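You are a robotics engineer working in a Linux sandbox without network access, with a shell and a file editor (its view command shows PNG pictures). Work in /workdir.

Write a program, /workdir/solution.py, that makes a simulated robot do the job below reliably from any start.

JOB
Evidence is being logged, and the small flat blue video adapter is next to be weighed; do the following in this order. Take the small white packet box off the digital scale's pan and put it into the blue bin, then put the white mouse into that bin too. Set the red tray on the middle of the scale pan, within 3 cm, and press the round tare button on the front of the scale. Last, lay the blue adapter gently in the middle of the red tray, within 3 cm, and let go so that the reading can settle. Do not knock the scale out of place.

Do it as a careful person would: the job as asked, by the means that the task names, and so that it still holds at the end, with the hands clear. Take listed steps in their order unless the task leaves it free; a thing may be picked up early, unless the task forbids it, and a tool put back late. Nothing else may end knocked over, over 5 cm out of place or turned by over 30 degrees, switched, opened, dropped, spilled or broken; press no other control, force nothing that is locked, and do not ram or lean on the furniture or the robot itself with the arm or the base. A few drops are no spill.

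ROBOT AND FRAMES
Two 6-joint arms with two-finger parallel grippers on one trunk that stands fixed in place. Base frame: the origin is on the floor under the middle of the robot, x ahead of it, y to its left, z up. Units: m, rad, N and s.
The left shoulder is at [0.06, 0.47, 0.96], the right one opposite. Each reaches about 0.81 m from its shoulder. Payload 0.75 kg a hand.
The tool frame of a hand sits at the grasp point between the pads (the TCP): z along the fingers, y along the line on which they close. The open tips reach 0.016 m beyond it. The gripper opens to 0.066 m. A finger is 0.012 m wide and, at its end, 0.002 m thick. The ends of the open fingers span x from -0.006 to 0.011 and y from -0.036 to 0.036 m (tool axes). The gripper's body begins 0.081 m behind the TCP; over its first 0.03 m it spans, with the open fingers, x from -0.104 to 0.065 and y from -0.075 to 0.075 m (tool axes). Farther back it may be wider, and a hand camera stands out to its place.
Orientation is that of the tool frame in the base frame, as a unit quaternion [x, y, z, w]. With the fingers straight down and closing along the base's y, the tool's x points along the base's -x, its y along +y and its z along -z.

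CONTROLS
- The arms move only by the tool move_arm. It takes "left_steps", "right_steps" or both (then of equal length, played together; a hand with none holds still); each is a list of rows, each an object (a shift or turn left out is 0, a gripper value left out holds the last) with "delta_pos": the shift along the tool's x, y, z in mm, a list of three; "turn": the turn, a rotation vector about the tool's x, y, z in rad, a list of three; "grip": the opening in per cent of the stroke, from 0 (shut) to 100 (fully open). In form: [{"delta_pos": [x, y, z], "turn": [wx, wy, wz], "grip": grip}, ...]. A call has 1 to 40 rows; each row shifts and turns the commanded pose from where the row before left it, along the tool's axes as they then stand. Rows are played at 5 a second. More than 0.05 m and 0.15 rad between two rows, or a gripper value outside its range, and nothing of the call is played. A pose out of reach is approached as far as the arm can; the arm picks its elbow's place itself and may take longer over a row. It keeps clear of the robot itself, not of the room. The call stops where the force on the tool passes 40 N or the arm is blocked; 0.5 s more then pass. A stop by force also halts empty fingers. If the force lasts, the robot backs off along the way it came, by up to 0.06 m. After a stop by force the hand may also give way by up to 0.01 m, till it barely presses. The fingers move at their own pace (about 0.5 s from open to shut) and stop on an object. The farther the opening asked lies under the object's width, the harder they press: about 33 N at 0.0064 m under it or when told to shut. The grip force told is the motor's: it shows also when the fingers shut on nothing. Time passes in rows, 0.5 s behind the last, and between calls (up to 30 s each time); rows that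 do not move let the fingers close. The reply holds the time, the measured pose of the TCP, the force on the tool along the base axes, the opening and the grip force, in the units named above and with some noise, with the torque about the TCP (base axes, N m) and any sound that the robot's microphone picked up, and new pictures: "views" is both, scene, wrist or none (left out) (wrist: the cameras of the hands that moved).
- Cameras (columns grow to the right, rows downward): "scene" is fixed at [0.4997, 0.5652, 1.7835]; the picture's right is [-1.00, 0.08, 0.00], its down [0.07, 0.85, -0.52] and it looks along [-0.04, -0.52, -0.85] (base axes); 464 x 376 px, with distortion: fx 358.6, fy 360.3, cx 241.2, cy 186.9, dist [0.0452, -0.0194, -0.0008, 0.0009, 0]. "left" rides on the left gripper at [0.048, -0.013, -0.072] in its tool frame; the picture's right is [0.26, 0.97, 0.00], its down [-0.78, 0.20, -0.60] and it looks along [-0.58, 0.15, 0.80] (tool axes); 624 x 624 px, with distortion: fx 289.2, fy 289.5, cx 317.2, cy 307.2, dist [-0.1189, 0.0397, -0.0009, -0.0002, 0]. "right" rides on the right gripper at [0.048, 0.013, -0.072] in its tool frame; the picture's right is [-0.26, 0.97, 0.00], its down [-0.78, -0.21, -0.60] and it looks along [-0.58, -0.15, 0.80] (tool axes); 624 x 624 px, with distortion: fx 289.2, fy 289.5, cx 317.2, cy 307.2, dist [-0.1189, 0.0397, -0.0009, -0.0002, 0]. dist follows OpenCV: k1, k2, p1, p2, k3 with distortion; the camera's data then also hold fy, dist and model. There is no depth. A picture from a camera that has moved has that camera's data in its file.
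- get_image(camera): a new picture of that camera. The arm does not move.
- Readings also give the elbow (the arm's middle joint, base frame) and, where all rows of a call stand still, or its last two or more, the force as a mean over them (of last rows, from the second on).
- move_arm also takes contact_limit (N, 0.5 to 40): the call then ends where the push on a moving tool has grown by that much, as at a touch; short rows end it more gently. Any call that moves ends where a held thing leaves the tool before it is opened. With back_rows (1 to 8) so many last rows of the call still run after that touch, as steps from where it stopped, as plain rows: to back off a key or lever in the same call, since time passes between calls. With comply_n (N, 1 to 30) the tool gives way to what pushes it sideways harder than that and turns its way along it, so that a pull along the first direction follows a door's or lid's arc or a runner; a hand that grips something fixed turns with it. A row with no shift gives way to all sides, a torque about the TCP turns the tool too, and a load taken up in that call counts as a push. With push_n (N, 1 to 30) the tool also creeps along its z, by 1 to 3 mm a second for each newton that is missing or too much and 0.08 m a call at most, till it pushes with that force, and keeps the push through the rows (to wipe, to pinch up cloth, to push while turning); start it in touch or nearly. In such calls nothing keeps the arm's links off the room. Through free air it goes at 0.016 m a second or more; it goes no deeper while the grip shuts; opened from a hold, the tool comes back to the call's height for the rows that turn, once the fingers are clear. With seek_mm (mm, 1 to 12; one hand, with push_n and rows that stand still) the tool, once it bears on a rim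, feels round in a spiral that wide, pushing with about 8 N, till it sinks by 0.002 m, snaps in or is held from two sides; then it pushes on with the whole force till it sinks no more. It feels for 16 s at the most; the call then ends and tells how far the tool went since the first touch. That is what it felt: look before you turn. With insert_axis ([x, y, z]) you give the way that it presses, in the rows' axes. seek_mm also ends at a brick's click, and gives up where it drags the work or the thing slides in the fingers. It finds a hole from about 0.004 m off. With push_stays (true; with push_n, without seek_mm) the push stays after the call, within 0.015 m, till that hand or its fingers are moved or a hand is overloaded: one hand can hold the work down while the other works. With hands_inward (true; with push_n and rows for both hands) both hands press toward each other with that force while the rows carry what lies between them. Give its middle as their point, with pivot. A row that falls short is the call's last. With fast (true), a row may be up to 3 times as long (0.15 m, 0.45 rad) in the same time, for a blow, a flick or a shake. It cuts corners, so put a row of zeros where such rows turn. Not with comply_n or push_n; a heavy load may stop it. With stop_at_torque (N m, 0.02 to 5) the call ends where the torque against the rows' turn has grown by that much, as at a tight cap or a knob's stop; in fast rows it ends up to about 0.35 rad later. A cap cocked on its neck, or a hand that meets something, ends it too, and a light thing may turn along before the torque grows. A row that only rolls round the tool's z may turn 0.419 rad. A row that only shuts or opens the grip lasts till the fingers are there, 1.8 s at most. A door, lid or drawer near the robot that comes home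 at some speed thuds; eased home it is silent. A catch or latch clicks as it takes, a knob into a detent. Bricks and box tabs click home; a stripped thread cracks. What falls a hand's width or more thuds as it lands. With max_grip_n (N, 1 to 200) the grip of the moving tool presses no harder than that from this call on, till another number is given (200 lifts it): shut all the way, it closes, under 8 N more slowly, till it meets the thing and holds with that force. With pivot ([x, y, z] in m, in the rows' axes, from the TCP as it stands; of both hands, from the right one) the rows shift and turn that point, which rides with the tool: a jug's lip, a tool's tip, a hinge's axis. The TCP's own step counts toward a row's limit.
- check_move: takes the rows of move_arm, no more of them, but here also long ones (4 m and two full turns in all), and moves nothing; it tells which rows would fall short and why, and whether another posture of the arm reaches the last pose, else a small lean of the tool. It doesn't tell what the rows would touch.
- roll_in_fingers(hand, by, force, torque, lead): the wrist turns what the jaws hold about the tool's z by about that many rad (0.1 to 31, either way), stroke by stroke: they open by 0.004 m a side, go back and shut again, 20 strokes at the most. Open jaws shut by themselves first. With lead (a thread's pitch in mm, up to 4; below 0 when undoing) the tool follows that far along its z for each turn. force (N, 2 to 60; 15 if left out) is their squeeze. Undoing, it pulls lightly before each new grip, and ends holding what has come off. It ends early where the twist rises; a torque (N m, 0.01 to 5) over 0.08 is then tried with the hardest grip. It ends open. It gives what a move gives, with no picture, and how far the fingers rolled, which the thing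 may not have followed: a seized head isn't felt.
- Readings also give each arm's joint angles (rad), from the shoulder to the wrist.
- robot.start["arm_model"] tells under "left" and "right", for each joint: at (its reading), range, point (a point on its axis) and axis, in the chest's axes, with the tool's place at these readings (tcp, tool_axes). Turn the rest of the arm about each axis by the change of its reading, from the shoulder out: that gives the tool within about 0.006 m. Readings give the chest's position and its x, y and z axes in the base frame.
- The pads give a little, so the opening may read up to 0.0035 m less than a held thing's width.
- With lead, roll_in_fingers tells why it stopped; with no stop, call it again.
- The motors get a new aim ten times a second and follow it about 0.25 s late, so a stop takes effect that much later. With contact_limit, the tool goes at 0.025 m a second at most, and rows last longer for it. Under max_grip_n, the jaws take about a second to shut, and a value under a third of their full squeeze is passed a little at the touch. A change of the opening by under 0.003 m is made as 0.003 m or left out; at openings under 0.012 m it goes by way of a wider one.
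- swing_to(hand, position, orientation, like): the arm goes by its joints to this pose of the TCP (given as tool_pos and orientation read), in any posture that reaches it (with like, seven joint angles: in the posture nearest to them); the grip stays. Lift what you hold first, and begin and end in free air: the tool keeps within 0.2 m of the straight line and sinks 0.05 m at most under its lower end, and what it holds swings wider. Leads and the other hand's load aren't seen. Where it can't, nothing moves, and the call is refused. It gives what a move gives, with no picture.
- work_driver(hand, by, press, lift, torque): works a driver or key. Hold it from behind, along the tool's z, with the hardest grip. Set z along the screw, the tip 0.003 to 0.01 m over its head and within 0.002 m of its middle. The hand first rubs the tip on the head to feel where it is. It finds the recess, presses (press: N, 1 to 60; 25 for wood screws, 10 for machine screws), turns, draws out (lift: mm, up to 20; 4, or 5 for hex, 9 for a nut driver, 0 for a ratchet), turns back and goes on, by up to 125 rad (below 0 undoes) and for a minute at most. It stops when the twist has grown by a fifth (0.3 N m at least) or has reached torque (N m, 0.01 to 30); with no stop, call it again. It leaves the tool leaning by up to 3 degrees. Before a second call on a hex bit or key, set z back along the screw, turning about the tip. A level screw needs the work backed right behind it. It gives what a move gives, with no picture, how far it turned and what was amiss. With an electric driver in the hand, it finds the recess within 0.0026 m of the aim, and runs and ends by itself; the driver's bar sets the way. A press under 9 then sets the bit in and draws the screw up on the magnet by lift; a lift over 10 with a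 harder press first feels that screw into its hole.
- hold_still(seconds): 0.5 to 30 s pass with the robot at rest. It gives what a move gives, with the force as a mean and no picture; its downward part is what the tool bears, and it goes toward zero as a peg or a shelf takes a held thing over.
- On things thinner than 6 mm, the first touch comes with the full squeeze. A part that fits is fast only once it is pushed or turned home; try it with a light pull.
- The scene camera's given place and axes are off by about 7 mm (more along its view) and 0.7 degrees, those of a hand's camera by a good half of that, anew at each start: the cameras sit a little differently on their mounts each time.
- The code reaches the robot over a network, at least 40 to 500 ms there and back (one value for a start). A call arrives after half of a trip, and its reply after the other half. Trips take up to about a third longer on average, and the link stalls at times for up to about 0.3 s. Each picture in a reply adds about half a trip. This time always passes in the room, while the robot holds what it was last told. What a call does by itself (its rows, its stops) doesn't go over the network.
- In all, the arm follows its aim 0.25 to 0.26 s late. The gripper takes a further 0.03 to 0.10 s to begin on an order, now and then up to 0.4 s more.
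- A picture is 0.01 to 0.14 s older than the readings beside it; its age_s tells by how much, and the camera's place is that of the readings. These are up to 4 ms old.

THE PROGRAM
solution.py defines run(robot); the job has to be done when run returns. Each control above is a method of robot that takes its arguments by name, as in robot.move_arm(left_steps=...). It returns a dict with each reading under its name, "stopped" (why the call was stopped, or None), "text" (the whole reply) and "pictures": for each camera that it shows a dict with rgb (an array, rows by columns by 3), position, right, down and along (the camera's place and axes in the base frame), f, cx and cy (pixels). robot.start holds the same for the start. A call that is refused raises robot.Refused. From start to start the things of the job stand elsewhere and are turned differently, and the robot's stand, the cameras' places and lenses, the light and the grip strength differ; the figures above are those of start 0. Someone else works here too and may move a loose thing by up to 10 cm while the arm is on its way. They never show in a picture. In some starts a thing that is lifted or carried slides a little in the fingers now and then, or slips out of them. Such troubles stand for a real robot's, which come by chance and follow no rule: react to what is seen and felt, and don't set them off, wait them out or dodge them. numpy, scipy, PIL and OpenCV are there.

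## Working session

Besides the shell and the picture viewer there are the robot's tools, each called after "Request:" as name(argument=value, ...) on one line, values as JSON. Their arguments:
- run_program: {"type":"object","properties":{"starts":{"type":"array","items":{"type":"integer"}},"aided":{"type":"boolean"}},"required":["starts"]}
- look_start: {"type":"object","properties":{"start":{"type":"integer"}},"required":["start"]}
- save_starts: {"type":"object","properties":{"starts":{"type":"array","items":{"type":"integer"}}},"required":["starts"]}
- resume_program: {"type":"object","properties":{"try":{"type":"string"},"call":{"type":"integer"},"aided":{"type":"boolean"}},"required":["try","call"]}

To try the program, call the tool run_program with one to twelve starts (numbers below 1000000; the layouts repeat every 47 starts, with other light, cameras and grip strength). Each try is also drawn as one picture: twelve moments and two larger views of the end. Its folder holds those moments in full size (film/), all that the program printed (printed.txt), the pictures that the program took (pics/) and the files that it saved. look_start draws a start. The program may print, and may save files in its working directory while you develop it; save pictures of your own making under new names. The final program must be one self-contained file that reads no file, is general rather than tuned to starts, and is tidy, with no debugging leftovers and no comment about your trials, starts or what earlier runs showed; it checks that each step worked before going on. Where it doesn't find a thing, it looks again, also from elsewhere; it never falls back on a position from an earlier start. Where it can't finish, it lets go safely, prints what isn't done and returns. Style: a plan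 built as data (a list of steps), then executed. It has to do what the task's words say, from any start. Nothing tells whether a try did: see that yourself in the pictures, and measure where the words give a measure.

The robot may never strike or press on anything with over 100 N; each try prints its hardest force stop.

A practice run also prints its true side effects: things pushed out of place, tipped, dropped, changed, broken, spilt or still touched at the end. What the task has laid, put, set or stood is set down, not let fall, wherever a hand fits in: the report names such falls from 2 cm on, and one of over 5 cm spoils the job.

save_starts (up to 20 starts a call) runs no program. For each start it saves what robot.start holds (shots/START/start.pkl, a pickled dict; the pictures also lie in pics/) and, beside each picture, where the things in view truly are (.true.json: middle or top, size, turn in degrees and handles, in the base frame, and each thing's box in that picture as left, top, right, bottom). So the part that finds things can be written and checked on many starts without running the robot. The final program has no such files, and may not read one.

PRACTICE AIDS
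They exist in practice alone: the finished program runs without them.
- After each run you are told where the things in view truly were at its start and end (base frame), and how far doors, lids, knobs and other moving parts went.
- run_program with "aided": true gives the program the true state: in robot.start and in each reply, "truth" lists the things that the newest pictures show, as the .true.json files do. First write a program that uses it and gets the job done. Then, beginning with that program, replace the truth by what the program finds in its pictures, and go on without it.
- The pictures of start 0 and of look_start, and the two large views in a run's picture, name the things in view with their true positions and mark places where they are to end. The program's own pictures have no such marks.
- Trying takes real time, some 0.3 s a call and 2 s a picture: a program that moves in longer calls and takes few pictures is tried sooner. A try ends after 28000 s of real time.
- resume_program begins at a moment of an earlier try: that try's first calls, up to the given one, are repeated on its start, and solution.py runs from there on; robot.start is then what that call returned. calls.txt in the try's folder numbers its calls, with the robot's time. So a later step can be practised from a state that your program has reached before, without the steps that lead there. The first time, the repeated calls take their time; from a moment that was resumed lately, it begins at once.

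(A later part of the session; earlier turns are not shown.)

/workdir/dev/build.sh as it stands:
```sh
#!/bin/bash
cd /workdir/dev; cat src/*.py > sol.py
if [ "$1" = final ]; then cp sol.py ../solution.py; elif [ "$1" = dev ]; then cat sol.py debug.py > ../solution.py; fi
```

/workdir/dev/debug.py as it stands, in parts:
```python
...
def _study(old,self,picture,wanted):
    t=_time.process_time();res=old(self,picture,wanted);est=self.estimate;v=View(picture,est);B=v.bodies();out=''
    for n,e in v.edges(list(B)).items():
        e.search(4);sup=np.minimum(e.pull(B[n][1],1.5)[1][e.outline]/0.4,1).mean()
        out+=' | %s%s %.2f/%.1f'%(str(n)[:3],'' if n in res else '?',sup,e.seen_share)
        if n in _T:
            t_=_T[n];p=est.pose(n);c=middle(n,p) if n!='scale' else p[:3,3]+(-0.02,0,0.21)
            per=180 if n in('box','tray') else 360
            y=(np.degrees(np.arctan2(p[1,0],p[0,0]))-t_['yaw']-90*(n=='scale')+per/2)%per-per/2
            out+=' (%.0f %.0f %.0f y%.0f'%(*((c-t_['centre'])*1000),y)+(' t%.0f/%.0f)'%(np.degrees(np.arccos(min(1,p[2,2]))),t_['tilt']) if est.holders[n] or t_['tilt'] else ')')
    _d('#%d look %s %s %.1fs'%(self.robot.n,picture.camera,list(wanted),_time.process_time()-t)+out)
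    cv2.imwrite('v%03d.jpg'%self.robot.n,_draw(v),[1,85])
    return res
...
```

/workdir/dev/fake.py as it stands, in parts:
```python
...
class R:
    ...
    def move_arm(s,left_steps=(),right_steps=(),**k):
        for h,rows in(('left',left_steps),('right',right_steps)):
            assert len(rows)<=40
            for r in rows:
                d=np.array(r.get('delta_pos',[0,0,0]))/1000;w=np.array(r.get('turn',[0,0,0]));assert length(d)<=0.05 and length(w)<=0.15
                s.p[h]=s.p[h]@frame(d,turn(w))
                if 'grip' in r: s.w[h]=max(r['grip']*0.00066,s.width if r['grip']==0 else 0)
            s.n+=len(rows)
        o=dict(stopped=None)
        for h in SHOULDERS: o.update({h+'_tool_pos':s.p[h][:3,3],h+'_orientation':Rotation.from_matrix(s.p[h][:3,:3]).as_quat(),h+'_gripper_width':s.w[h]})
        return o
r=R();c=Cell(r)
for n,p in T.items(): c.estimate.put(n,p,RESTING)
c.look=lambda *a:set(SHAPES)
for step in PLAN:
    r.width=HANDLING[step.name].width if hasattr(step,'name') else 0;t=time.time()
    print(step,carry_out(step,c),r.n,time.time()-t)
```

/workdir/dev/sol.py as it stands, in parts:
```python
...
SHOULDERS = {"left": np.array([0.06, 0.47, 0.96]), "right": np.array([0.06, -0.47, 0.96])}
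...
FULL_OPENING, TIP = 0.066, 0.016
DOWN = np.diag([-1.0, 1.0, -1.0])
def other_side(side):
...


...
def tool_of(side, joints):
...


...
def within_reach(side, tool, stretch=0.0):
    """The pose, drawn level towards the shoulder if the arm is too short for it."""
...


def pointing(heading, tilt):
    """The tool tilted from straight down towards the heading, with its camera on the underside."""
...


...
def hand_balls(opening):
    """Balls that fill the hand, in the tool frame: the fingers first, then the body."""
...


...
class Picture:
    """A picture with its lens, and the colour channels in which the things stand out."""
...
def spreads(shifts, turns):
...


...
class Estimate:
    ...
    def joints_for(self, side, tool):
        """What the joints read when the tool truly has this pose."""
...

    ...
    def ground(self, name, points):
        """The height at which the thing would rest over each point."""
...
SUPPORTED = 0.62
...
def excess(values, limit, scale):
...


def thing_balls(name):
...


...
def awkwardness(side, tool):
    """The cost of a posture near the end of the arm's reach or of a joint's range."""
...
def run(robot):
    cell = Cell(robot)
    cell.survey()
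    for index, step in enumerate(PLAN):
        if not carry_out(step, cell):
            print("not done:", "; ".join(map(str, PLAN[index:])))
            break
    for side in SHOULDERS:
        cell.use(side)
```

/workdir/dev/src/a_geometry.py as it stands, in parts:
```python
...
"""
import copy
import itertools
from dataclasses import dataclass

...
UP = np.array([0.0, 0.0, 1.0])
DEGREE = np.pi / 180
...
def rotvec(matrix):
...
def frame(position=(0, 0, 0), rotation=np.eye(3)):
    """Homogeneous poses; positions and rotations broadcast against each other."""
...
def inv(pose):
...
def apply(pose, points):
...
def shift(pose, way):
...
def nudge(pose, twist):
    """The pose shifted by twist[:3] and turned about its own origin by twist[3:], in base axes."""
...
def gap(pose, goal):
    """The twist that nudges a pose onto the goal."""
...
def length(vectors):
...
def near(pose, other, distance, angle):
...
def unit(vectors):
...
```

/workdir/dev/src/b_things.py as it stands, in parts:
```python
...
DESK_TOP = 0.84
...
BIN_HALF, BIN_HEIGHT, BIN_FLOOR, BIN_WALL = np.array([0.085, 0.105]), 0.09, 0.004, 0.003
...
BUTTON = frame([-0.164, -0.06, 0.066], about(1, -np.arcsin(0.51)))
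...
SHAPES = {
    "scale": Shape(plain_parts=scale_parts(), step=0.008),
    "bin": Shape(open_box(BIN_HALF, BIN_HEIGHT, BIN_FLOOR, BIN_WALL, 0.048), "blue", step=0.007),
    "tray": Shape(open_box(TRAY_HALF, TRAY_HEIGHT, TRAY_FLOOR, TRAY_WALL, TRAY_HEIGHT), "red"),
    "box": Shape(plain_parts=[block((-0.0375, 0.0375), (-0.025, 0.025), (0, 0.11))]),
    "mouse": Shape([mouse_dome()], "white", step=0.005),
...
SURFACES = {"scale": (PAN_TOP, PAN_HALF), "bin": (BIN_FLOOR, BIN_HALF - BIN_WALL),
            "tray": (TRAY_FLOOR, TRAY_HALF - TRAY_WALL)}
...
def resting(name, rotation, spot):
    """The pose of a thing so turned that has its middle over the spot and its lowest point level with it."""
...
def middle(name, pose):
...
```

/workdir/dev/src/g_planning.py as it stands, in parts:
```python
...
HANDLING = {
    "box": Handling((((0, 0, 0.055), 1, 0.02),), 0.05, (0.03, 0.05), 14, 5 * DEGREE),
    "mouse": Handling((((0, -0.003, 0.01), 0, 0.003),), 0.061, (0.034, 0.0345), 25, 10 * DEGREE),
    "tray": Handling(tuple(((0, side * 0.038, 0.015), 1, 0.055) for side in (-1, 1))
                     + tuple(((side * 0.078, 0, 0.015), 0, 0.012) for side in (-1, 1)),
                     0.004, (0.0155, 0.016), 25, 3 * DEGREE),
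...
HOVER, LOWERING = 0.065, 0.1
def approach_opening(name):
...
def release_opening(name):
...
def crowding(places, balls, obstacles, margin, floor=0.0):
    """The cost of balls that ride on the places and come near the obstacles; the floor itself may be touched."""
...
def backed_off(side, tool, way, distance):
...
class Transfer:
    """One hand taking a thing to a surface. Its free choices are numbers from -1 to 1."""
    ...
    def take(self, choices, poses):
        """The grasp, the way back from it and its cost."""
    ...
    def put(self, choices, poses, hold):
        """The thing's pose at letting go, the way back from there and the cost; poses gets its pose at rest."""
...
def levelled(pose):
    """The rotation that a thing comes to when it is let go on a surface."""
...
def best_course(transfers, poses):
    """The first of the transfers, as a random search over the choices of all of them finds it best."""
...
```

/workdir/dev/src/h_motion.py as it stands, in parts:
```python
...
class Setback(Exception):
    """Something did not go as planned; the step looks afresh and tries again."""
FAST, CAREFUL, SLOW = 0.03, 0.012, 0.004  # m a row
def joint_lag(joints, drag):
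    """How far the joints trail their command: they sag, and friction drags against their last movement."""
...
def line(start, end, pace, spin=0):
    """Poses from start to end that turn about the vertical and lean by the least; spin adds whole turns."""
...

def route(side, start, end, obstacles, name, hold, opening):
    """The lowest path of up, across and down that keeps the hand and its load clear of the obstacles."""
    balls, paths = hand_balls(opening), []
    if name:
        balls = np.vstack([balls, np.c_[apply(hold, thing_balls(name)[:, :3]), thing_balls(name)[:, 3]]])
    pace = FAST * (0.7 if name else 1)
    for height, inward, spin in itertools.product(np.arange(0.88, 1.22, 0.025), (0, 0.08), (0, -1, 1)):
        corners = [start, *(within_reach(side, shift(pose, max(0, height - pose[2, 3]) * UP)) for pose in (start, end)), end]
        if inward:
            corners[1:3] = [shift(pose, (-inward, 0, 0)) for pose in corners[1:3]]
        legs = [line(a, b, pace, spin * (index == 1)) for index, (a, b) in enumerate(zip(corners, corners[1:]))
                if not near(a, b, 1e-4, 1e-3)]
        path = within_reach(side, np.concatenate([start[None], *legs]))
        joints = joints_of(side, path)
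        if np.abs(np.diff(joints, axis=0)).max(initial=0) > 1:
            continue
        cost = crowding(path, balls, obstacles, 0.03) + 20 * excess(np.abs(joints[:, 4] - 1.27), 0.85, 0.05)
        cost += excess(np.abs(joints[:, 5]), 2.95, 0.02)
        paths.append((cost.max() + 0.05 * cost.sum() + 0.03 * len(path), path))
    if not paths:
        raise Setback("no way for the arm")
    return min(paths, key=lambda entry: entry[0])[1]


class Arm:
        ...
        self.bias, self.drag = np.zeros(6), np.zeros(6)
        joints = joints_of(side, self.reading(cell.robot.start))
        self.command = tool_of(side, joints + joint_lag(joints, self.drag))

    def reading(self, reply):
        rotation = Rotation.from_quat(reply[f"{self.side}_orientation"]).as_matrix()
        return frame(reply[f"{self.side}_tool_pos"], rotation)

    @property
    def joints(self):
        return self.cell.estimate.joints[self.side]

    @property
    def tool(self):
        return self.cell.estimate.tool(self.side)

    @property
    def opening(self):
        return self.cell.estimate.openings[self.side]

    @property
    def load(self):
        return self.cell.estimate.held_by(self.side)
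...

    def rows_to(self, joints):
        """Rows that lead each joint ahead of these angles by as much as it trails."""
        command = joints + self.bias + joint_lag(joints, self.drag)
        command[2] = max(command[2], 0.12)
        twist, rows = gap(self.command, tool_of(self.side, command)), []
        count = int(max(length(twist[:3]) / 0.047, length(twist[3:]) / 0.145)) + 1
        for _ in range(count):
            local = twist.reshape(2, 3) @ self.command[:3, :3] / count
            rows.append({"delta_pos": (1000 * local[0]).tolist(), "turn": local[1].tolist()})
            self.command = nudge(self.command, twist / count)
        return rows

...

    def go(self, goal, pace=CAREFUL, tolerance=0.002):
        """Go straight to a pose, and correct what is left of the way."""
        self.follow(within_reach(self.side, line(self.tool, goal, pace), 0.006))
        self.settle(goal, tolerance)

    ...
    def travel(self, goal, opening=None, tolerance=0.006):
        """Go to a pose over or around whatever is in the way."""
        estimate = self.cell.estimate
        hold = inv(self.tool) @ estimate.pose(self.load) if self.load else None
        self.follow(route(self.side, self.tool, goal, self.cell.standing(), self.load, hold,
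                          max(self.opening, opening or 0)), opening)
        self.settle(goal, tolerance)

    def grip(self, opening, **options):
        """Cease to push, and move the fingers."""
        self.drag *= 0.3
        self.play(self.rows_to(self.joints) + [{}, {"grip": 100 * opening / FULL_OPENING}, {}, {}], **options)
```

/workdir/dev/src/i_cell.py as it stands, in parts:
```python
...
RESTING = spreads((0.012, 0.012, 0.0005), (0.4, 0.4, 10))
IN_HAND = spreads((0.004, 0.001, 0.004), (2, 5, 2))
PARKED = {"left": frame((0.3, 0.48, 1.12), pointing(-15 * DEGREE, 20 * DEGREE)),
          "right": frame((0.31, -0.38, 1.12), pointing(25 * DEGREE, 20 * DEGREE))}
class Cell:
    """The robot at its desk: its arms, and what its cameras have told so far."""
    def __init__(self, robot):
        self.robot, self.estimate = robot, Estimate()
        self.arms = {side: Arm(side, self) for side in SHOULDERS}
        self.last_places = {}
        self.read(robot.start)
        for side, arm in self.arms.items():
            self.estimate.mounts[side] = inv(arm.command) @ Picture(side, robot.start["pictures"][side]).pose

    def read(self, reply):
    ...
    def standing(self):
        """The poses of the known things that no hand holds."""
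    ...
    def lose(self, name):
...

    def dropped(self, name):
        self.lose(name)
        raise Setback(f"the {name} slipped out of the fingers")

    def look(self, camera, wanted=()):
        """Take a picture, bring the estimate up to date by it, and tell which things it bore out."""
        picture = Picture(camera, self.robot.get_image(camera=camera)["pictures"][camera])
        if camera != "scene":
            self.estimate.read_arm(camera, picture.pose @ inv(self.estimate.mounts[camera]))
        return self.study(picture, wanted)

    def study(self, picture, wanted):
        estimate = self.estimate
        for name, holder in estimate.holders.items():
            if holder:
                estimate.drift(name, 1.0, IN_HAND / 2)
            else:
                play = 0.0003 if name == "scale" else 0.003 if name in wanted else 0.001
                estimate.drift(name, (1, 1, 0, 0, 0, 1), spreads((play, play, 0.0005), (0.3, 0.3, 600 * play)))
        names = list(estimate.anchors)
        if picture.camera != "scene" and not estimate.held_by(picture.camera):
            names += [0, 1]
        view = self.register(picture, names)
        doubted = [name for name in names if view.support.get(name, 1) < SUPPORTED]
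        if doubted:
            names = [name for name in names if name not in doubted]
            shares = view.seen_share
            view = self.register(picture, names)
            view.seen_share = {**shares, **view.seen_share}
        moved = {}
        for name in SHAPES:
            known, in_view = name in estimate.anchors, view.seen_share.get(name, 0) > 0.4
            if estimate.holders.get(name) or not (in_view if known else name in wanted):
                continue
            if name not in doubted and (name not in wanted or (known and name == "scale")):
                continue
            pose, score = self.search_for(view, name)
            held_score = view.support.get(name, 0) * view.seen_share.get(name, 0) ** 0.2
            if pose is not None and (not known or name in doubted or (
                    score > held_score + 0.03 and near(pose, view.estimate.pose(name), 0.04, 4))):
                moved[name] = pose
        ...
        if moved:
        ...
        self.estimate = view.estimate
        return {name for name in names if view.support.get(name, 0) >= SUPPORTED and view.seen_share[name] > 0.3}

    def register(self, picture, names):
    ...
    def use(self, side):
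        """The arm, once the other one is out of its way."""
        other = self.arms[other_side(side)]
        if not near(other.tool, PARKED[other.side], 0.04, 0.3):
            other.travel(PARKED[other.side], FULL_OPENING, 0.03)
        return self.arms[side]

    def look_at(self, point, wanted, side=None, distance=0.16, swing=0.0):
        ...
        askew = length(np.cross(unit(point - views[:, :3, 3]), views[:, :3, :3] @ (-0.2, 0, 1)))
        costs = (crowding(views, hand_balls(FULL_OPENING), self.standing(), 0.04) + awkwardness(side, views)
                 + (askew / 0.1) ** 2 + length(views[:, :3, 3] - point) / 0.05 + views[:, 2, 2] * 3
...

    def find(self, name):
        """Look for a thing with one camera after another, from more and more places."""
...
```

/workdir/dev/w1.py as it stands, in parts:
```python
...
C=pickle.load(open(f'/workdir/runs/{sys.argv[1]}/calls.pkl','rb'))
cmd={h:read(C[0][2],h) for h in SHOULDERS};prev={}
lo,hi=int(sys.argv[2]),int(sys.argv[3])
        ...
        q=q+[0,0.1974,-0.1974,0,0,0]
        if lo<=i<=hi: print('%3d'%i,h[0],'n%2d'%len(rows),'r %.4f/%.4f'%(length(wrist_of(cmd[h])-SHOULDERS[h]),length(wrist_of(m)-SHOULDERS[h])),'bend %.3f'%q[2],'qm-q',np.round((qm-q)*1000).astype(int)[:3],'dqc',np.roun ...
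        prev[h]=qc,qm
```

```bash
cd /workdir/dev; sed -i "s/cmd={h:read(C\[0\]\[2\],h) for h in SHOULDERS}/cmd={h:tool_of(h,(q:=joints_of(h,read(C[0][2],h)))+joint_lag(q,0)) for h in SHOULDERS}/; s/'qm-q',np.round((qm-q)\*1000).astype(int)\[:3\],//" w1.py; OMP_NUM_THREADS=1 python3 w1.py 009_start2 6 14;  OMP_NUM_THREADS=1 python3 w1.py 009_start2 31 58; OMP_NUM_THREADS=1 python3 w1.py 009_start2 66 73
```

```text
  6 r n18 r 0.5892/0.5891 bend 0.466 dqc [  870  1325 -1232 -1071  -123  1427] dq [  858  1315 -1226 -1056  -135  1416] lag [  3 -16  -1 -10   3   3] dx [-1.3 -1.4 11.5] F29
  8 r n 2 r 0.5871/0.5879 bend 0.489 dqc [ 10 -29  29  -6  -8  13] dq [ 8  5 17 -7 -1 10] lag [  5 -49  11  -9  -4   6] dx [-3.7 -3.3 28.4] F26
  9 r n 2 r 0.5850/0.5862 bend 0.505 dqc [  2 -78  28  -8 -15   6] dq [  1 -64  23  -3 -16   2] lag [  5 -63  15 -15  -4   9] dx [-4.9 -7.1 35.5] F32
 10 r n 2 r 0.5870/0.5878 bend 0.494 dqc [  0  73 -27  -3  16   2] dq [  4  29 -22  -7  14   1] lag [  2 -19  10 -10  -2  11] dx [-1.  -2.1  9.7] F29
 11 r n 4 r 0.5877/0.5878 bend 0.487 dqc [-45  48  -9  12 -59   6] dq [-39  46   0   8 -53  14] lag [ -4 -16   1  -6  -8   4] dx [ 1.9 -1.7 11.3] F28
 13 r n 2 r 0.5873/0.5871 bend 0.496 dqc [ -7   1   6  -1 -10 -10] dq [ -8  -1   9   1 -17  -3] lag [ -3 -15  -3  -8  -1  -3] dx [ 1.6 -2.4 11.8] F9
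 14 r n 9 r 0.5908/0.5911 bend 0.437 dqc [-34  62 -49   2 -47  -8] dq [-34  64 -57   2 -36 -17] lag [ -2 -18   5  -8 -11   6] dx [ 1.5 -0.8 11.5] F30
 31 r n16 r 0.4170/0.4167 bend 1.622 dqc [  217  -184   248  1059    16 -1045] dq [  218  -233   243  1070    30 -1057] lag [ 2  3 -1 -2 -6  0] dx [ 0.4  1.6 -0.4] F6
 33 r n 3 r 0.4355/0.4323 bend 1.550 dqc [ -48   31  -86   86   86 -137] dq [ -43   32  -72   85   81 -138] lag [ -3   2 -15  -1   0   1] dx [3.8 2.7 3.9] F15
 35 r n 2 r 0.4350/0.4337 bend 1.547 dqc [-2 -2  2 -5 -3 10] dq [ -4   4  -6 -10   3  10] lag [-1 -4 -6  4 -6  0] dx [1.6 2.8 3.8] F6
 36 r n 4 r 0.4226/0.4230 bend 1.595 dqc [ -5  46  58   5 -99   2] dq [  1  46  50   4 -95  10] lag [ -6  -3   2   6 -10  -8] dx [2.2 0.  1.1] F6
 37 r n 2 r 0.4277/0.4253 bend 1.585 dqc [ -4   1 -24  -3   8 -13] dq [ -6   3 -11   3  -1 -16] lag [ -4  -4 -11   0  -1  -5] dx [4.  1.7 5.4] F15
 39 r n 2 r 0.4255/0.4245 bend 1.587 dqc [ 7  4 10 -6 -5 18] dq [ 2  1  4 -9 -4 16] lag [ 0 -1 -5  3 -2 -2] dx [0.7 1.8 2. ] F7
 40 r n 2 r 0.4206/0.4206 bend 1.604 dqc [  0   3  23   7 -11  -5] dq [  0   3  18   6 -10  -5] lag [ 0 -1  0  4 -3 -2] dx [-0.3  1.   0.6] F6
 41 r n 2 r 0.4266/0.4237 bend 1.592 dqc [  0   0 -27  -3  12   5] dq [  1   1 -14  -1   9   0] lag [  0  -2 -13   1   1   3] dx [2.7 3.6 5.1] F13
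 42 r n 9 r 0.4177/0.4188 bend 1.615 dqc [-10  59  41 -12 -93  12] dq [ -9  61  23  -7 -82   9] lag [ -1  -5   5  -3 -10   5] dx [0.9 0.  1.3] F7
 44 r n 5 r 0.4124/0.4116 bend 1.648 dqc [ -5 -46  24  12 -17 -14] dq [ -6  -9  32  10 -27 -12] lag [  1 -42  -3  -2   0   3] dx [ 3.1  3.7 19.4] F18
 45 r n 5 r 0.4158/0.4158 bend 1.629 dqc [  4 -21 -15  13  77 -16] dq [  5 -63 -19  11  77 -12] lag [0 0 0 0 0 0] dx [0. 0. 0.] F2
 46 r n10 r 0.5257/0.5247 bend 1.044 dqc [ -43 -119 -589  119  882 -598] dq [ -41 -133 -582  114  880 -593] lag [-2 14 -7  5  2 -5] dx [ 1.5  2.1 -3.5] F17
 48 r n 9 r 0.4219/0.4216 bend 1.602 dqc [  77   70  560 -143 -798  635] dq [  72   66  555 -143 -795  633] lag [ 3 18 -2  5 -1 -2] dx [-1.7  1.4 -7.4] F6
 50 r n 3 r 0.4133/0.4155 bend 1.629 dqc [  9 -36  39 -10 -29 -11] dq [  8   1  28  -4 -22 -11] lag [  4 -19  10  -2  -8  -2] dx [-2.   0.3  5.2] F14
 51 r n 2 r 0.4107/0.4127 bend 1.641 dqc [  1 -67  12  -6  -7   0] dq [  6 -63  13 -14  -6   5] lag [  0 -23   9   6  -9  -7] dx [-1.2  0.1  7.3] F15
 52 r n 2 r 0.4117/0.4122 bend 1.644 dqc [-8 62 -5 12 -2 -8] dq [ -7  26   2  16  -5 -15] lag [-1 13  2  2 -6  1] dx [-0.   0.1 -6. ] F8
 54 r n 2 r 0.4152/0.4142 bend 1.636 dqc [  6   0 -16 -11  11  10] dq [ 3  3 -9 -9  6  9] lag [ 2 11 -5  0  0  1] dx [ 0.   1.5 -3. ] F14
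 55 r n 4 r 0.4059/0.4065 bend 1.671 dqc [-15  60  42  -5 -93   3] dq [-13  56  34  -7 -90   2] lag [ 0 14  3  2 -3  2] dx [-0.9 -0.9 -6.8] F6
 57 r n 3 r 0.4101/0.4069 bend 1.669 dqc [  7  12 -19   0  -1   1] dq [ 5 11 -2 -3 -8 12] lag [  2  15 -14   5   4  -8] dx [ 0.7  3.5 -2.6] F12
 58 r n 9 r 0.4050/0.4064 bend 1.672 dqc [-16  71  23  -7 -88  -6] dq [-12  75   3  -2 -78 -12] lag [-2 12  6  0 -6 -2] dx [-0.7 -2.3 -6.6] F6
 66 r n 6 r 0.5251/0.5245 bend 1.046 dqc [   6   20  139  -26 -152   22] dq [   0   22  120  -21 -142   14] lag [  5  13  -4 -11   2   7] dx [-0.   1.1 -5.7] F6
 67 r n 5 r 0.5130/0.5132 bend 1.121 dqc [   1   45   78   -9 -122   21] dq [   3   46   72  -11 -116   22] lag [ 3 12  2 -9 -4  6] dx [-0.4  0.2 -6.5] F6
 69 r n 2 r 0.5127/0.5127 bend 1.121 dqc [ -3 -11   2  10   1   0] dq [ 0 -1  4  6 -3  4] lag [ 0  1  0 -5 -1  2] dx [ 0.7 -0.7 -0.1] F2
 70 r n 2 r 0.5079/0.5079 bend 1.150 dqc [ -6 -52  30   7 -10  -7] dq [ -4 -15  29  10 -11  -8] lag [ -2 -36   0  -8   1   3] dx [ 2.9 -1.  19.8] F23
 71 r n 2 r 0.5130/0.5115 bend 1.129 dqc [  2  38 -32 -10  13   7] dq [  0   1 -22  -9  10  10] lag [ 1  2 -9 -9  4  0] dx [ 2.2 -0.   2. ] F15
 72 r n 2 r 0.5094/0.5097 bend 1.142 dqc [  3  12  22   4  -6 -11] dq [  0   4  11   3  -3 -12] lag [ 3 10  2 -7  0  2] dx [-1.4  0.1 -6.3] F6
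 73 r n10 r 0.5064/0.5065 bend 1.161 dqc [  2  24  18  -7 -50  19] dq [  3  23  20  -3 -52  10] lag [  2  12   1 -11   1  10] dx [-0.9 -0.9 -6.6] F6
```

```bash
cd /workdir/dev; python3 - <<'EOF'
p='src/h_motion.py';s=open(p).read()
i=s.index('    def rows_to(self, joints):');j=s.index('    def go(self, goal')
s=s[:i]+'''    def lead(self, joints):
        """The command that brings the joints to these angles."""
        ahead = joints + self.bias + joint_lag(joints, self.drag)
        ahead[2] = max(ahead[2], 0.12)
        return tool_of(self.side, ahead)

    def play(self, commands, opening=None, **options):
        """Send the commands as rows; the fingers move on the way, or after it if it is a single step."""
        poses = [self.command]
        for command in commands:
            poses += list(line(poses[-1], command, 0.036))
        poses.append(poses[-1])
        rows = [{"delta_pos": (1000 * step[:3, 3]).tolist(), "turn": rotvec(step[:3, :3]).tolist()}
                for step in inv(poses[:-1]) @ poses[1:]]
        rows[-1] = {}
        if opening is not None:
            rows[-1 if len(commands) == 1 else 0]["grip"] = 100 * opening / FULL_OPENING
        for first in range(0, len(rows), 40):
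            reply = self.cell.robot.move_arm(**{f"{self.side}_steps": rows[first:first + 40]}, **options)
            self.cell.read(reply)
            self.command = poses[min(first + 40, len(rows))]
            if reply["stopped"]:
                self.command, self.bias, self.drag = self.reading(reply), np.zeros(6), np.zeros(6)
                break
        return reply

    def follow(self, path, opening=None, touching=False):
        """Go through the poses. A stop of the stretched arm comes of its friction, so it goes on from there."""
        for _ in range(4):
            commands, last = [], self.joints
            for joints in self.cell.estimate.joints_for(self.side, path):
                self.drag, last = np.clip(self.drag + (joints - last) / 0.003, -1, 1), joints
                commands.append(self.lead(joints))
            reply = self.play(commands, opening)
            if self.load and self.opening < max(HANDLING[self.load].width - 0.012, 0.0004):
                self.cell.dropped(self.load)
            if not reply["stopped"]:
                if not touching:
                    self.bias += np.clip(last - self.joints, -0.012, 0.012)
                return reply
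            if self.stretch < 0.5:
                break
            path = path[length(gap(path, self.tool) * spreads(1, 10)).argmin():]
        raise Setback(f"the {self.side} arm was stopped")

'''+s[j:]
s=s.replace('''        self.play(self.rows_to(self.joints) + [{}, {"grip": 100 * opening / FULL_OPENING}, {}, {}], **options)
''','''        self.play([self.lead(self.joints)], opening, **options)

    def withdraw(self, way, distance):
        """Draw the hand back the way it came."""
        start = self.tool
        self.follow(within_reach(self.side, np.concatenate([
            line(start, shift(start, 0.03 * way), 2 * SLOW),
            line(shift(start, 0.03 * way), backed_off(self.side, start, way, max(distance, 0.035)), CAREFUL)]), 0.006))
''')
open(p,'w').write(s)

p='src/i_cell.py';s=open(p).read()
s=s.replace('''            self.estimate.mounts[side] = inv(arm.command) @ Picture(side, robot.start["pictures"][side]).pose''',
'''            camera = Picture(side, robot.start["pictures"][side]).pose
            self.estimate.mounts[side] = inv(arm.reading(robot.start)) @ camera''')
s=s.replace("        self.last_places = {}\n","        self.last_places, self.tared = {}, False\n")
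s=s.replace("view.seen_share[name] > 0.3}","view.seen_share[name] > 0.2}")
s=s.replace('''        other = self.arms[other_side(side)]
        if not near(other.tool, PARKED[other.side], 0.04, 0.3):
            other.travel(PARKED[other.side], FULL_OPENING, 0.03)
        return self.arms[side]
''','''        self.park(other_side(side))
        return self.arms[side]

    def park(self, side):
        arm = self.arms[side]
        if not near(arm.tool, PARKED[side], 0.04, 0.3):
            arm.travel(PARKED[side], FULL_OPENING, 0.03)
''')
s=s.replace('''        for side, arm in self.arms.items():
            arm.travel(PARKED[side], FULL_OPENING, 0.03)
''','''        for side in SHOULDERS:
            self.park(side)
''')
s=s.replace('''        for name in SHAPES:
            self.find(name)
''','')
s=s.replace("crowding(views, hand_balls(FULL_OPENING)","crowding(views, hand_balls(FULL_OPENING)")
open(p,'w').write(s)
p='src/h_motion.py';s=open(p).read()
s=s.replace('''        """Go to a pose over or around whatever is in the way."""
        estimate = self.cell.estimate
        hold = inv(self.tool) @ estimate.pose(self.load) if self.load else None
        self.follow(route(self.side, self.tool, goal, self.cell.standing(), self.load, hold,
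                          max(self.opening, opening or 0)), opening)
''','''        """Go to a pose over or around whatever is in the way; an empty hand opens as asked."""
        hold, opening = (self.hold, None) if self.load else (None, opening)
        self.follow(route(self.side, self.tool, goal, self.cell.standing(), self.load, hold,
                          max(self.opening, opening or 0)), opening)
''')
s=s.replace('''    @property
    def stretch(self):''','''    @property
    def hold(self):
        """The load's pose in the tool frame."""
        return inv(self.tool) @ self.cell.estimate.pose(self.load)

    @property
    def stretch(self):''')
open(p,'w').write(s)
p='src/g_planning.py';s=open(p).read()
s=s.replace("0.061, (0.034, 0.0345)","0.061, (0.035, 0.0355)")
open(p,'w').write(s)
EOF
cat > src/j_steps.py <<'EOF'


# ---------------------------------------------------------------- the steps

def follows(old, new):
    """The motion on the level that takes one pose of a thing to another."""
    return nudge(old, gap(old, new) * (1, 1, 0, 0, 0, 1)) @ inv(old)


def set_down(cell, arm, goal, way):
    """Lower the load till it stands, let go and draw back."""
    name = arm.load
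    arm.follow(within_reach(arm.side, line(arm.tool, shift(goal, -0.006 * UP), SLOW / 2), 0.006), touching=True)
    pose = cell.estimate.pose(name)
    arm.grip(release_opening(name))
    spot = middle(name, pose)
    spot[2] = cell.estimate.ground(name, spot[None])[0]
    cell.estimate.put(name, resting(name, levelled(pose), spot), RESTING / 2)
    arm.withdraw(way, LOWERING)


@dataclass
class Move:
    """Set a thing on the surface of another: anywhere on it, or on its middle."""
    name: str
    owner: str
    centred: bool = False
    room_for: str = None  # a thing that is to be put beside it next

    def __str__(self):
        return f"put the {self.name} {'on' if self.owner == 'scale' else 'into'} the {self.owner}"

    def holds(self, cell):
        poses = cell.standing()
        if self.name not in poses or self.owner not in poses:
            return False
        height, half = SURFACES[self.owner]
        local = inv(poses[self.owner]) @ poses[self.name]
        offset = middle(self.name, local)[:2]
        lowest = apply(local, SHAPES[self.name].corners)[:, 2].min()
        return abs(lowest - height) < 0.005 and (length(offset) < 0.02 if self.centred else (np.abs(offset) < half).all())

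    def plan(self, cell, side, relayed, hold=None):
        """The best course for one hand: straight to the goal, or to the pan, where the other hand takes over."""
        transfers = [Transfer(side, self.name, self.owner, self.centred, hold)]
        if relayed:
            transfers = [Transfer(side, self.name, "scale", False, hold),
                         Transfer(other_side(side), self.name, self.owner, self.centred)]
        elif self.room_for and hold is not None:
            transfers.append(Transfer(side, self.room_for, self.owner, False))
        poses = {**cell.standing(), self.name: cell.estimate.pose(self.name)}
        course = best_course([transfer for transfer in transfers if transfer.name in poses], poses)
        course.cost, course.relayed = course.cost + 8 * relayed, relayed
        return course

    def choose(self, cell):
        def within(distance, side, name):
            return length((cell.estimate.pose(name)[:3, 3] - SHOULDERS[side])[:2]) < distance

        sides = [side for side in SHOULDERS if within(0.76, side, self.name)]
        courses = [self.plan(cell, side, False) for side in sides if within(0.85, side, self.owner)]
        if all(course.cost > 12 for course in courses):
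            courses += [self.plan(cell, side, True) for side in sides if within(0.85, other_side(side), self.owner)]
        if all(course.cost > 400 for course in courses):
            raise Setback(f"no hand gets at the {self.name}")
        return min(courses, key=lambda course: course.cost)

    def pick(self, cell, course):
        """Close in on the thing, aiming anew by each picture, then grip it and lift it."""
        name, arm, handling = self.name, cell.use(course.side), HANDLING[self.name]
        planned = cell.estimate.pose(name)

        def aim(distance):
            pose = cell.estimate.pose(name)
            if not near(pose, planned, 0.025, 15 * DEGREE):
                raise Setback(f"the {name} is not where it was")
            grasp = shift(follows(planned, pose) @ course.grasp, distance * course.grasp_way)
            return within_reach(arm.side, grasp, 0.006 * (distance < HOVER))

        arm.travel(aim(HOVER), approach_opening(name))
        cell.confirm(name, [arm.side])
        arm.go(aim(HOVER), tolerance=0.005)
        arm.go(aim(0.035), tolerance=0.004)
        cell.confirm(name, [arm.side])
        arm.go(aim(0.028), tolerance=0.002)
        arm.go(aim(0.0), SLOW, tolerance=0.0025)
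        arm.grip(0.0, max_grip_n=handling.force)
        if not max(handling.width - 0.007, 0.0004) < arm.opening < handling.width + 0.005:
            arm.grip(approach_opening(name))
            arm.withdraw(course.grasp_way, HOVER)
            raise Setback(f"the fingers missed the {name}")
        cell.take(name, arm.side, course)
        arm.withdraw(course.grasp_way, 0.035)
        cell.look(arm.side)

    def place(self, cell, arm):
        """Carry the thing over its place, aim anew by what the cameras show, and set it down."""
        def aim(distance):
            tool = follows(planned, cell.estimate.pose(course.owner)) @ course.target @ inv(arm.hold)
            return within_reach(arm.side, shift(tool, distance * course.target_way), 0.006 * (distance < 0.05))

        hold, course = arm.hold, self.plan(cell, arm.side, cell.courses[self.name].relayed, arm.hold)
        planned = cell.estimate.pose(course.owner)
        arm.travel(aim(LOWERING))
        cell.confirm(course.owner, ["scene", arm.side])
        if not near(planned, cell.estimate.pose(course.owner), 0.015, 8 * DEGREE):
            raise Setback(f"the {course.owner} is not where it was")
        if not near(hold, arm.hold, 0.015, 12 * DEGREE):
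            raise Setback(f"the {self.name} has slid in the fingers")
        arm.go(aim(0.06), tolerance=0.006)
        arm.go(aim(0.02), tolerance=0.004)
        cell.look(arm.side)
        arm.go(aim(0.012), tolerance=0.003)
        set_down(cell, arm, aim(0.0), course.target_way)
        cell.confirm(self.name, [arm.side, "scene"], enough=1)

    def carry_out(self, cell):
        cell.find(self.owner)
        cell.find(self.name)
        if not cell.estimate.holders[self.name]:
            if self.holds(cell):
                return
            self.pick(cell, self.choose(cell))
        self.place(cell, cell.arms[cell.estimate.holders[self.name]])


@dataclass
class Tare:
    """Press the tare button with the shut fingertips, ever harder, till it clicks."""
    name = "button"

    def __str__(self):
        return "press the tare button"

    def holds(self, cell):
        return cell.tared

    def carry_out(self, cell):
        def aim(distance):
            return cell.estimate.pose("scale") @ BUTTON @ frame((distance + TIP) * UP, DOWN)

        arm = cell.use(min(SHOULDERS, key=lambda side: length(aim(0)[:3, 3] - SHOULDERS[side])))
        arm.travel(aim(0.06), FULL_OPENING)
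        cell.confirm("scale", [arm.side])
        arm.go(aim(0.025), tolerance=0.004)
        cell.look(arm.side)
        arm.grip(0.0, max_grip_n=20)
        arm.go(aim(0.008), SLOW)
        depth = 0.001
        for _ in range(7):
            heard = "click" in arm.follow(line(aim(depth), aim(depth - 0.004), SLOW / 2), touching=True)["text"]
            depth -= 0.004
            if heard:
                cell.tared = True
                arm.follow(aim(depth - 0.002)[None], touching=True)
                break
        arm.withdraw(-aim(0)[:3, 2], 0.06)
        if not cell.tared:
            raise Setback("the button did not click")


PLAN = [
    Move("box", "bin", room_for="mouse"),
    Move("mouse", "bin"),
    Move("tray", "scale", centred=True),
    Tare(),
    Move("adapter", "tray", centred=True),
]


def open_steps(cell):
    """The steps that do not hold, in their order, but first the one whose thing is in a hand."""
    return sorted((step for step in PLAN if not step.holds(cell)), key=lambda step: not cell.estimate.holders.get(step.name))


def finish(cell):
    """Take the hands away and look at everything once more."""
    for side in SHOULDERS:
        cell.park(side)
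    cell.look("scene")


def let_go(cell):
    """Put back what the hands still hold, and take them away."""
    for side, arm in cell.arms.items():
        if arm.load:
            course = cell.courses[arm.load]
            arm.travel(backed_off(side, course.grasp, course.grasp_way, HOVER))
            set_down(cell, arm, course.grasp, course.grasp_way)
        cell.park(side)


def run(robot):
    cell = Cell(robot)
    work = [Cell.survey] + [None] * 30
    for task in work:
        try:
            if task:
                task(cell)
            elif open_steps(cell):
                open_steps(cell)[0].carry_out(cell)
            if not open_steps(cell):
                finish(cell)
            if not open_steps(cell):
                return
        except (Setback, robot.Refused) as setback:
            print("trying again:", setback)
    print("not done:", "; ".join(map(str, open_steps(cell))))
    for _ in range(3):
        with contextlib.suppress(Setback, robot.Refused):
            let_go(cell)
EOF
python3 - <<'EOF'
p='/workdir/dev/src/i_cell.py';s=open(p).read()
s=s.replace("self.last_places, self.tared = {}, False","self.last_places, self.courses, self.tared = {}, {}, False")
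s=s.replace('''    def dropped(self, name):''','''    def take(self, name, side, course):
        """Note that a hand holds the thing; what lies in it has to be found anew, and a tray to be tared anew."""
        pose, shape = self.estimate.pose(name), SHAPES[name]
        contents = [other for other, place in self.standing().items() if other != name
                    and (np.abs(middle(other, inv(pose) @ place) - shape.middle) < (shape.high - shape.low) / 2).all()]
        for other in contents:
            self.lose(other)
        self.tared &= name != "tray" or bool(contents)
        self.courses[name] = course
        self.estimate.put(name, pose, IN_HAND, side)

    def dropped(self, name):''')
s=s.replace('''    def study(self, picture, wanted):''','''    def confirm(self, name, cameras, enough=2):
        """Make sure with the cameras that the thing is where it is taken to be."""
        count = 0
        for camera in cameras:
            count += name in self.look(camera, [name])
            if count >= enough:
                break
        if not count:
            self.lose(name)
            raise Setback(f"the {name} is not where it was")

    def study(self, picture, wanted):''')
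open(p,'w').write(s)
p='/workdir/dev/src/a_geometry.py';s=open(p).read()
s=s.replace("import copy\n","import contextlib\nimport copy\n");open(p,'w').write(s)
p='/workdir/dev/fake.py';s=open(p).read()
s=s[:s.index("c.look=")]+'''c.look=lambda *a:set(SHAPES)
for k in range(8):
    if not open_steps(c): break
    step=open_steps(c)[0]
    r.width=HANDLING[step.name].width if step.name in HANDLING else 0;t=time.time()
    step.carry_out(c);print(step,r.n,time.time()-t)
'''
s=s.replace("o=dict(stopped=None)","o=dict(stopped=None,text='click')");open(p,'w').write(s)
EOF
bash build.sh dev; OMP_NUM_THREADS=1 python3 fake.py 2>&1 | tail
```

```text
put the box into the bin 135 9.869485139846802
put the mouse into the bin 296 5.020749807357788
put the tray on the scale 489 5.039930105209351
press the tare button 572 0.28054332733154297
put the adapter into the tray 753 5.031464576721191
```

```bash
cd /workdir/dev; python3 - <<'EOF'
p='src/i_cell.py';s=open(p).read()
i=s.index('    def confirm(');j=s.index('    def study(')
s=s[:i]+'''    def confirm(self, name, cameras, enough=2):
        """Make sure with the cameras that the thing is where it is taken to be."""
        verdicts = []
        for camera in cameras:
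            verdicts.append(self.look(camera, [name]).get(name))
            if verdicts.count(True) >= enough:
                break
        if False in verdicts and True not in verdicts:
            self.lose(name)
            raise Setback(f"the {name} is not where it was")

'''+s[j:]
s=s.replace('''"""Take a picture, bring the estimate up to date by it, and tell which things it bore out."""''','''"""Bring the estimate up to date by a new picture; tell of each thing in view whether it was borne out."""''')
s=s.replace('''        if doubted:
            names = [name for name in names if name not in doubted]
            shares = view.seen_share
            view = self.register(picture, names)
            view.seen_share = {**shares, **view.seen_share}
''','''        shares = view.seen_share
        if doubted:
            names = [name for name in names if name not in doubted]
            view = self.register(picture, names)
''')
s=s.replace("view.seen_share.get(name, 0) > 0.4","shares.get(name, 0) > 0.3").replace("view.seen_share.get(name, 0) ** 0.2","shares.get(name, 0) ** 0.2")
s=s.replace('''        return {name for name in names if view.support.get(name, 0) >= SUPPORTED and view.seen_share[name] > 0.2}''',
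'''        return {name: view.support.get(name, 0) >= SUPPORTED for name in SHAPES
                if name in moved or shares.get(name, 0) > 0.2}''')
s=s.replace('''            self.estimate.mounts[side] = inv(arm.reading(robot.start)) @ camera
''','''            self.estimate.mounts[side] = inv(arm.reading(robot.start)) @ camera
        self.study(Picture("scene", robot.start["pictures"]["scene"]), ["scale", "box"])
''')
i=s.index('    def park(')
s=s[:i]+'''    def parked(self, side):
        return near(self.arms[side].tool, PARKED[side], 0.04, 0.3)

    def park(self, side):
        if not self.parked(side):
            self.arms[side].travel(PARKED[side], FULL_OPENING, 0.02)

    def unknown(self, *names):
        return [name for name in names if name not in self.estimate.anchors]

    def look_at(self, point, name, distance=0.16, swing=0.0):
        """Bring a hand's camera to bear on a point, and tell whether it shows the thing."""
        side = min(SHOULDERS, key=lambda side: length(point - SHOULDERS[side]))
        way = point - SHOULDERS[side]
        heading = np.arctan2(way[1], way[0]) + swing
        views = np.array([frame(point - back * pointing(heading, tilt + 0.2)[:, 2], pointing(heading, tilt))
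                          for back in distance + np.arange(0, 0.2, 0.03) for tilt in np.arange(0, 0.8, 0.1)])
        views = within_reach(side, views, -0.015)
        askew = length(np.cross(unit(point - views[:, :3, 3]), views[:, :3, :3] @ (-0.2, 0, 1)))
        costs = (crowding(views, self.arms[side].balls(FULL_OPENING), self.standing(), 0.04) + awkwardness(side, views)
                 + (askew / 0.1) ** 2 + length(views[:, :3, 3] - point) / 0.05 + views[:, 2, 2] * 3
                 + excess(-views[:, 2, 3], -0.99, 0.01))
        self.use(side).travel(views[costs.argmin()], FULL_OPENING, 0.02)
        return self.look(side, [name]).get(name)

    def find(self, name):
        """Look for a thing with one camera after another, from more and more places."""
        if name in self.estimate.anchors:
            return
        if name in self.last_places:
            spot = self.last_places[name]
            spot[2] = self.estimate.ground(name, spot[None])[0]
            if any(self.look_at(spot + 0.03 * UP, name, 0.2, swing) for swing in (0.0, 0.6, -0.6)):
                return
            if name in ("box", "mouse") and DESK_TOP < spot[2] < DESK_TOP + BIN_HEIGHT:
                self.estimate.put(name, resting(name, np.eye(3), spot), RESTING)  # in the bin, and it did not come out
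                return
            del self.last_places[name]
        for y, x in itertools.product((0.4, -0.2, 0.1, -0.5), (0.42, 0.6)):
            if self.look("scene", [name]).get(name):
                if self.look_at(middle(name, self.estimate.pose(name)), name):
                    return
                self.estimate.lose(name)
            if self.look_at(np.array([x, y, DESK_TOP]), name, 0.28):
                return
        raise Setback(f"the {name} is nowhere to be seen")
'''
open(p,'w').write(s)

p='src/h_motion.py';s=open(p).read()
s=s.replace('''def route(side, start, end, obstacles, name, hold, opening):
    """The lowest path of up, across and down that keeps the hand and its load clear of the obstacles."""
    balls, paths = hand_balls(opening), []
    if name:
        balls = np.vstack([balls, np.c_[apply(hold, thing_balls(name)[:, :3]), thing_balls(name)[:, 3]]])
    pace = FAST * (0.7 if name else 1)
''','''def route(side, start, end, balls, obstacles, pace):
    """The lowest path of up, across and down that keeps the balls on the tool clear of the obstacles."""
    paths = []
''')
s=s.replace('''        hold, opening = (self.hold, None) if self.load else (None, opening)
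        self.follow(route(self.side, self.tool, goal, self.cell.standing(), self.load, hold,
                          max(self.opening, opening or 0)), opening)
''','''        pace, opening = (0.7 * FAST, None) if self.load else (FAST, opening)
        balls = self.balls(max(self.opening, opening or 0))
        self.follow(route(self.side, self.tool, goal, balls, self.cell.standing(), pace), opening)
''')
s=s.replace('''    def lead(self, joints):''','''    def balls(self, opening):
        """Balls that fill the hand and its load, in the tool frame."""
        if not self.load:
            return hand_balls(opening)
        balls = thing_balls(self.load)
        return np.vstack([hand_balls(self.opening), np.c_[apply(self.hold, balls[:, :3]), balls[:, 3]]])

    def lead(self, joints):''')
open(p,'w').write(s)

p='src/j_steps.py';s=open(p).read()
s=s.replace('''@dataclass
class Move:''','''class Survey:
    """Find the scale from above, then everything else with the hands' cameras."""
    name = None

    def __str__(self):
        return "find the things"

    def holds(self, cell):
        return all(name in cell.last_places for name in cell.unknown(*SHAPES))

    def carry_out(self, cell):
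        for side in SHOULDERS:
            cell.park(side)
        cell.look("scene", cell.unknown("scale", "box"))
        cell.look("right", cell.unknown("scale", "bin", "tray", "mouse"))
        cell.look("left", cell.unknown("scale", "adapter"))
        for name in SHAPES:
            cell.find(name)


@dataclass
class Move:''')
s=s.replace('''@dataclass
class Tare:''','class Tare:').replace('name = "button"','name = None')
s=s.replace('''        arm = cell.use(min(SHOULDERS''','''        cell.find("scale")
        arm = cell.use(min(SHOULDERS''')
i=s.index('PLAN = [')
s=s[:i]+'''class StandBack:
    """Take the hands away and look at everything once more."""
    name = None

    def __str__(self):
        return "take the hands away"

    def holds(self, cell):
        return all(map(cell.parked, SHOULDERS))

    def carry_out(self, cell):
        for side in SHOULDERS:
            cell.park(side)
        cell.look("scene")


PLAN = [
    Survey(),
    Move("box", "bin", room_for="mouse"),
    Move("mouse", "bin"),
    Move("tray", "scale", centred=True),
    Tare(),
    Move("adapter", "tray", centred=True),
    StandBack(),
]
TRIES = 10


def open_steps(cell):
    """The steps that do not hold, in their order, but first the one whose thing is in a hand."""
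    steps = [step for step in PLAN if not step.holds(cell)]
    return sorted(steps, key=lambda step: not cell.estimate.holders.get(step.name))


def let_go(cell):
    """Put back what the hands still hold, and take them away."""
    for side, arm in cell.arms.items():
        if arm.load:
            course = cell.courses[arm.load]
            arm.travel(backed_off(side, course.grasp, course.grasp_way, HOVER))
            set_down(cell, arm, course.grasp, course.grasp_way)
        cell.park(side)


def run(robot):
    cell, tries = Cell(robot), Counter()
    while (steps := open_steps(cell)) and tries[str(steps[0])] < TRIES:
        tries[str(steps[0])] += 1
        try:
            steps[0].carry_out(cell)
        except (Setback, robot.Refused) as setback:
            print(f"{steps[0]}: {setback}")
    if steps:
        print("not done:", "; ".join(map(str, steps)))
        for _ in range(3):
            with contextlib.suppress(Setback, robot.Refused):
                let_go(cell)
'''
open(p,'w').write(s)
p='src/a_geometry.py';s=open(p).read()
s=s.replace("from dataclasses","from collections import Counter\nfrom dataclasses");open(p,'w').write(s)
p='fake.py';s=open(p).read()
s=s.replace("c.look=lambda *a:set(SHAPES)","c.look=lambda *a:dict.fromkeys(SHAPES,True)");open(p,'w').write(s)
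p='debug.py';s=open(p).read()
s=s.replace("'' if n in res else '?'","{True:'',False:'!',None:'?'}[res.get(n)]");open(p,'w').write(s)
EOF
bash build.sh dev; OMP_NUM_THREADS=1 python3 fake.py 2>&1 | tail
```

```text
put the box into the bin 155 7.116465330123901
put the mouse into the bin 325 3.626995086669922
put the tray on the scale 518 3.7643473148345947
press the tare button 601 0.19919776916503906
put the adapter into the tray 793 3.787841320037842
take the hands away 810 0.09211277961730957
```

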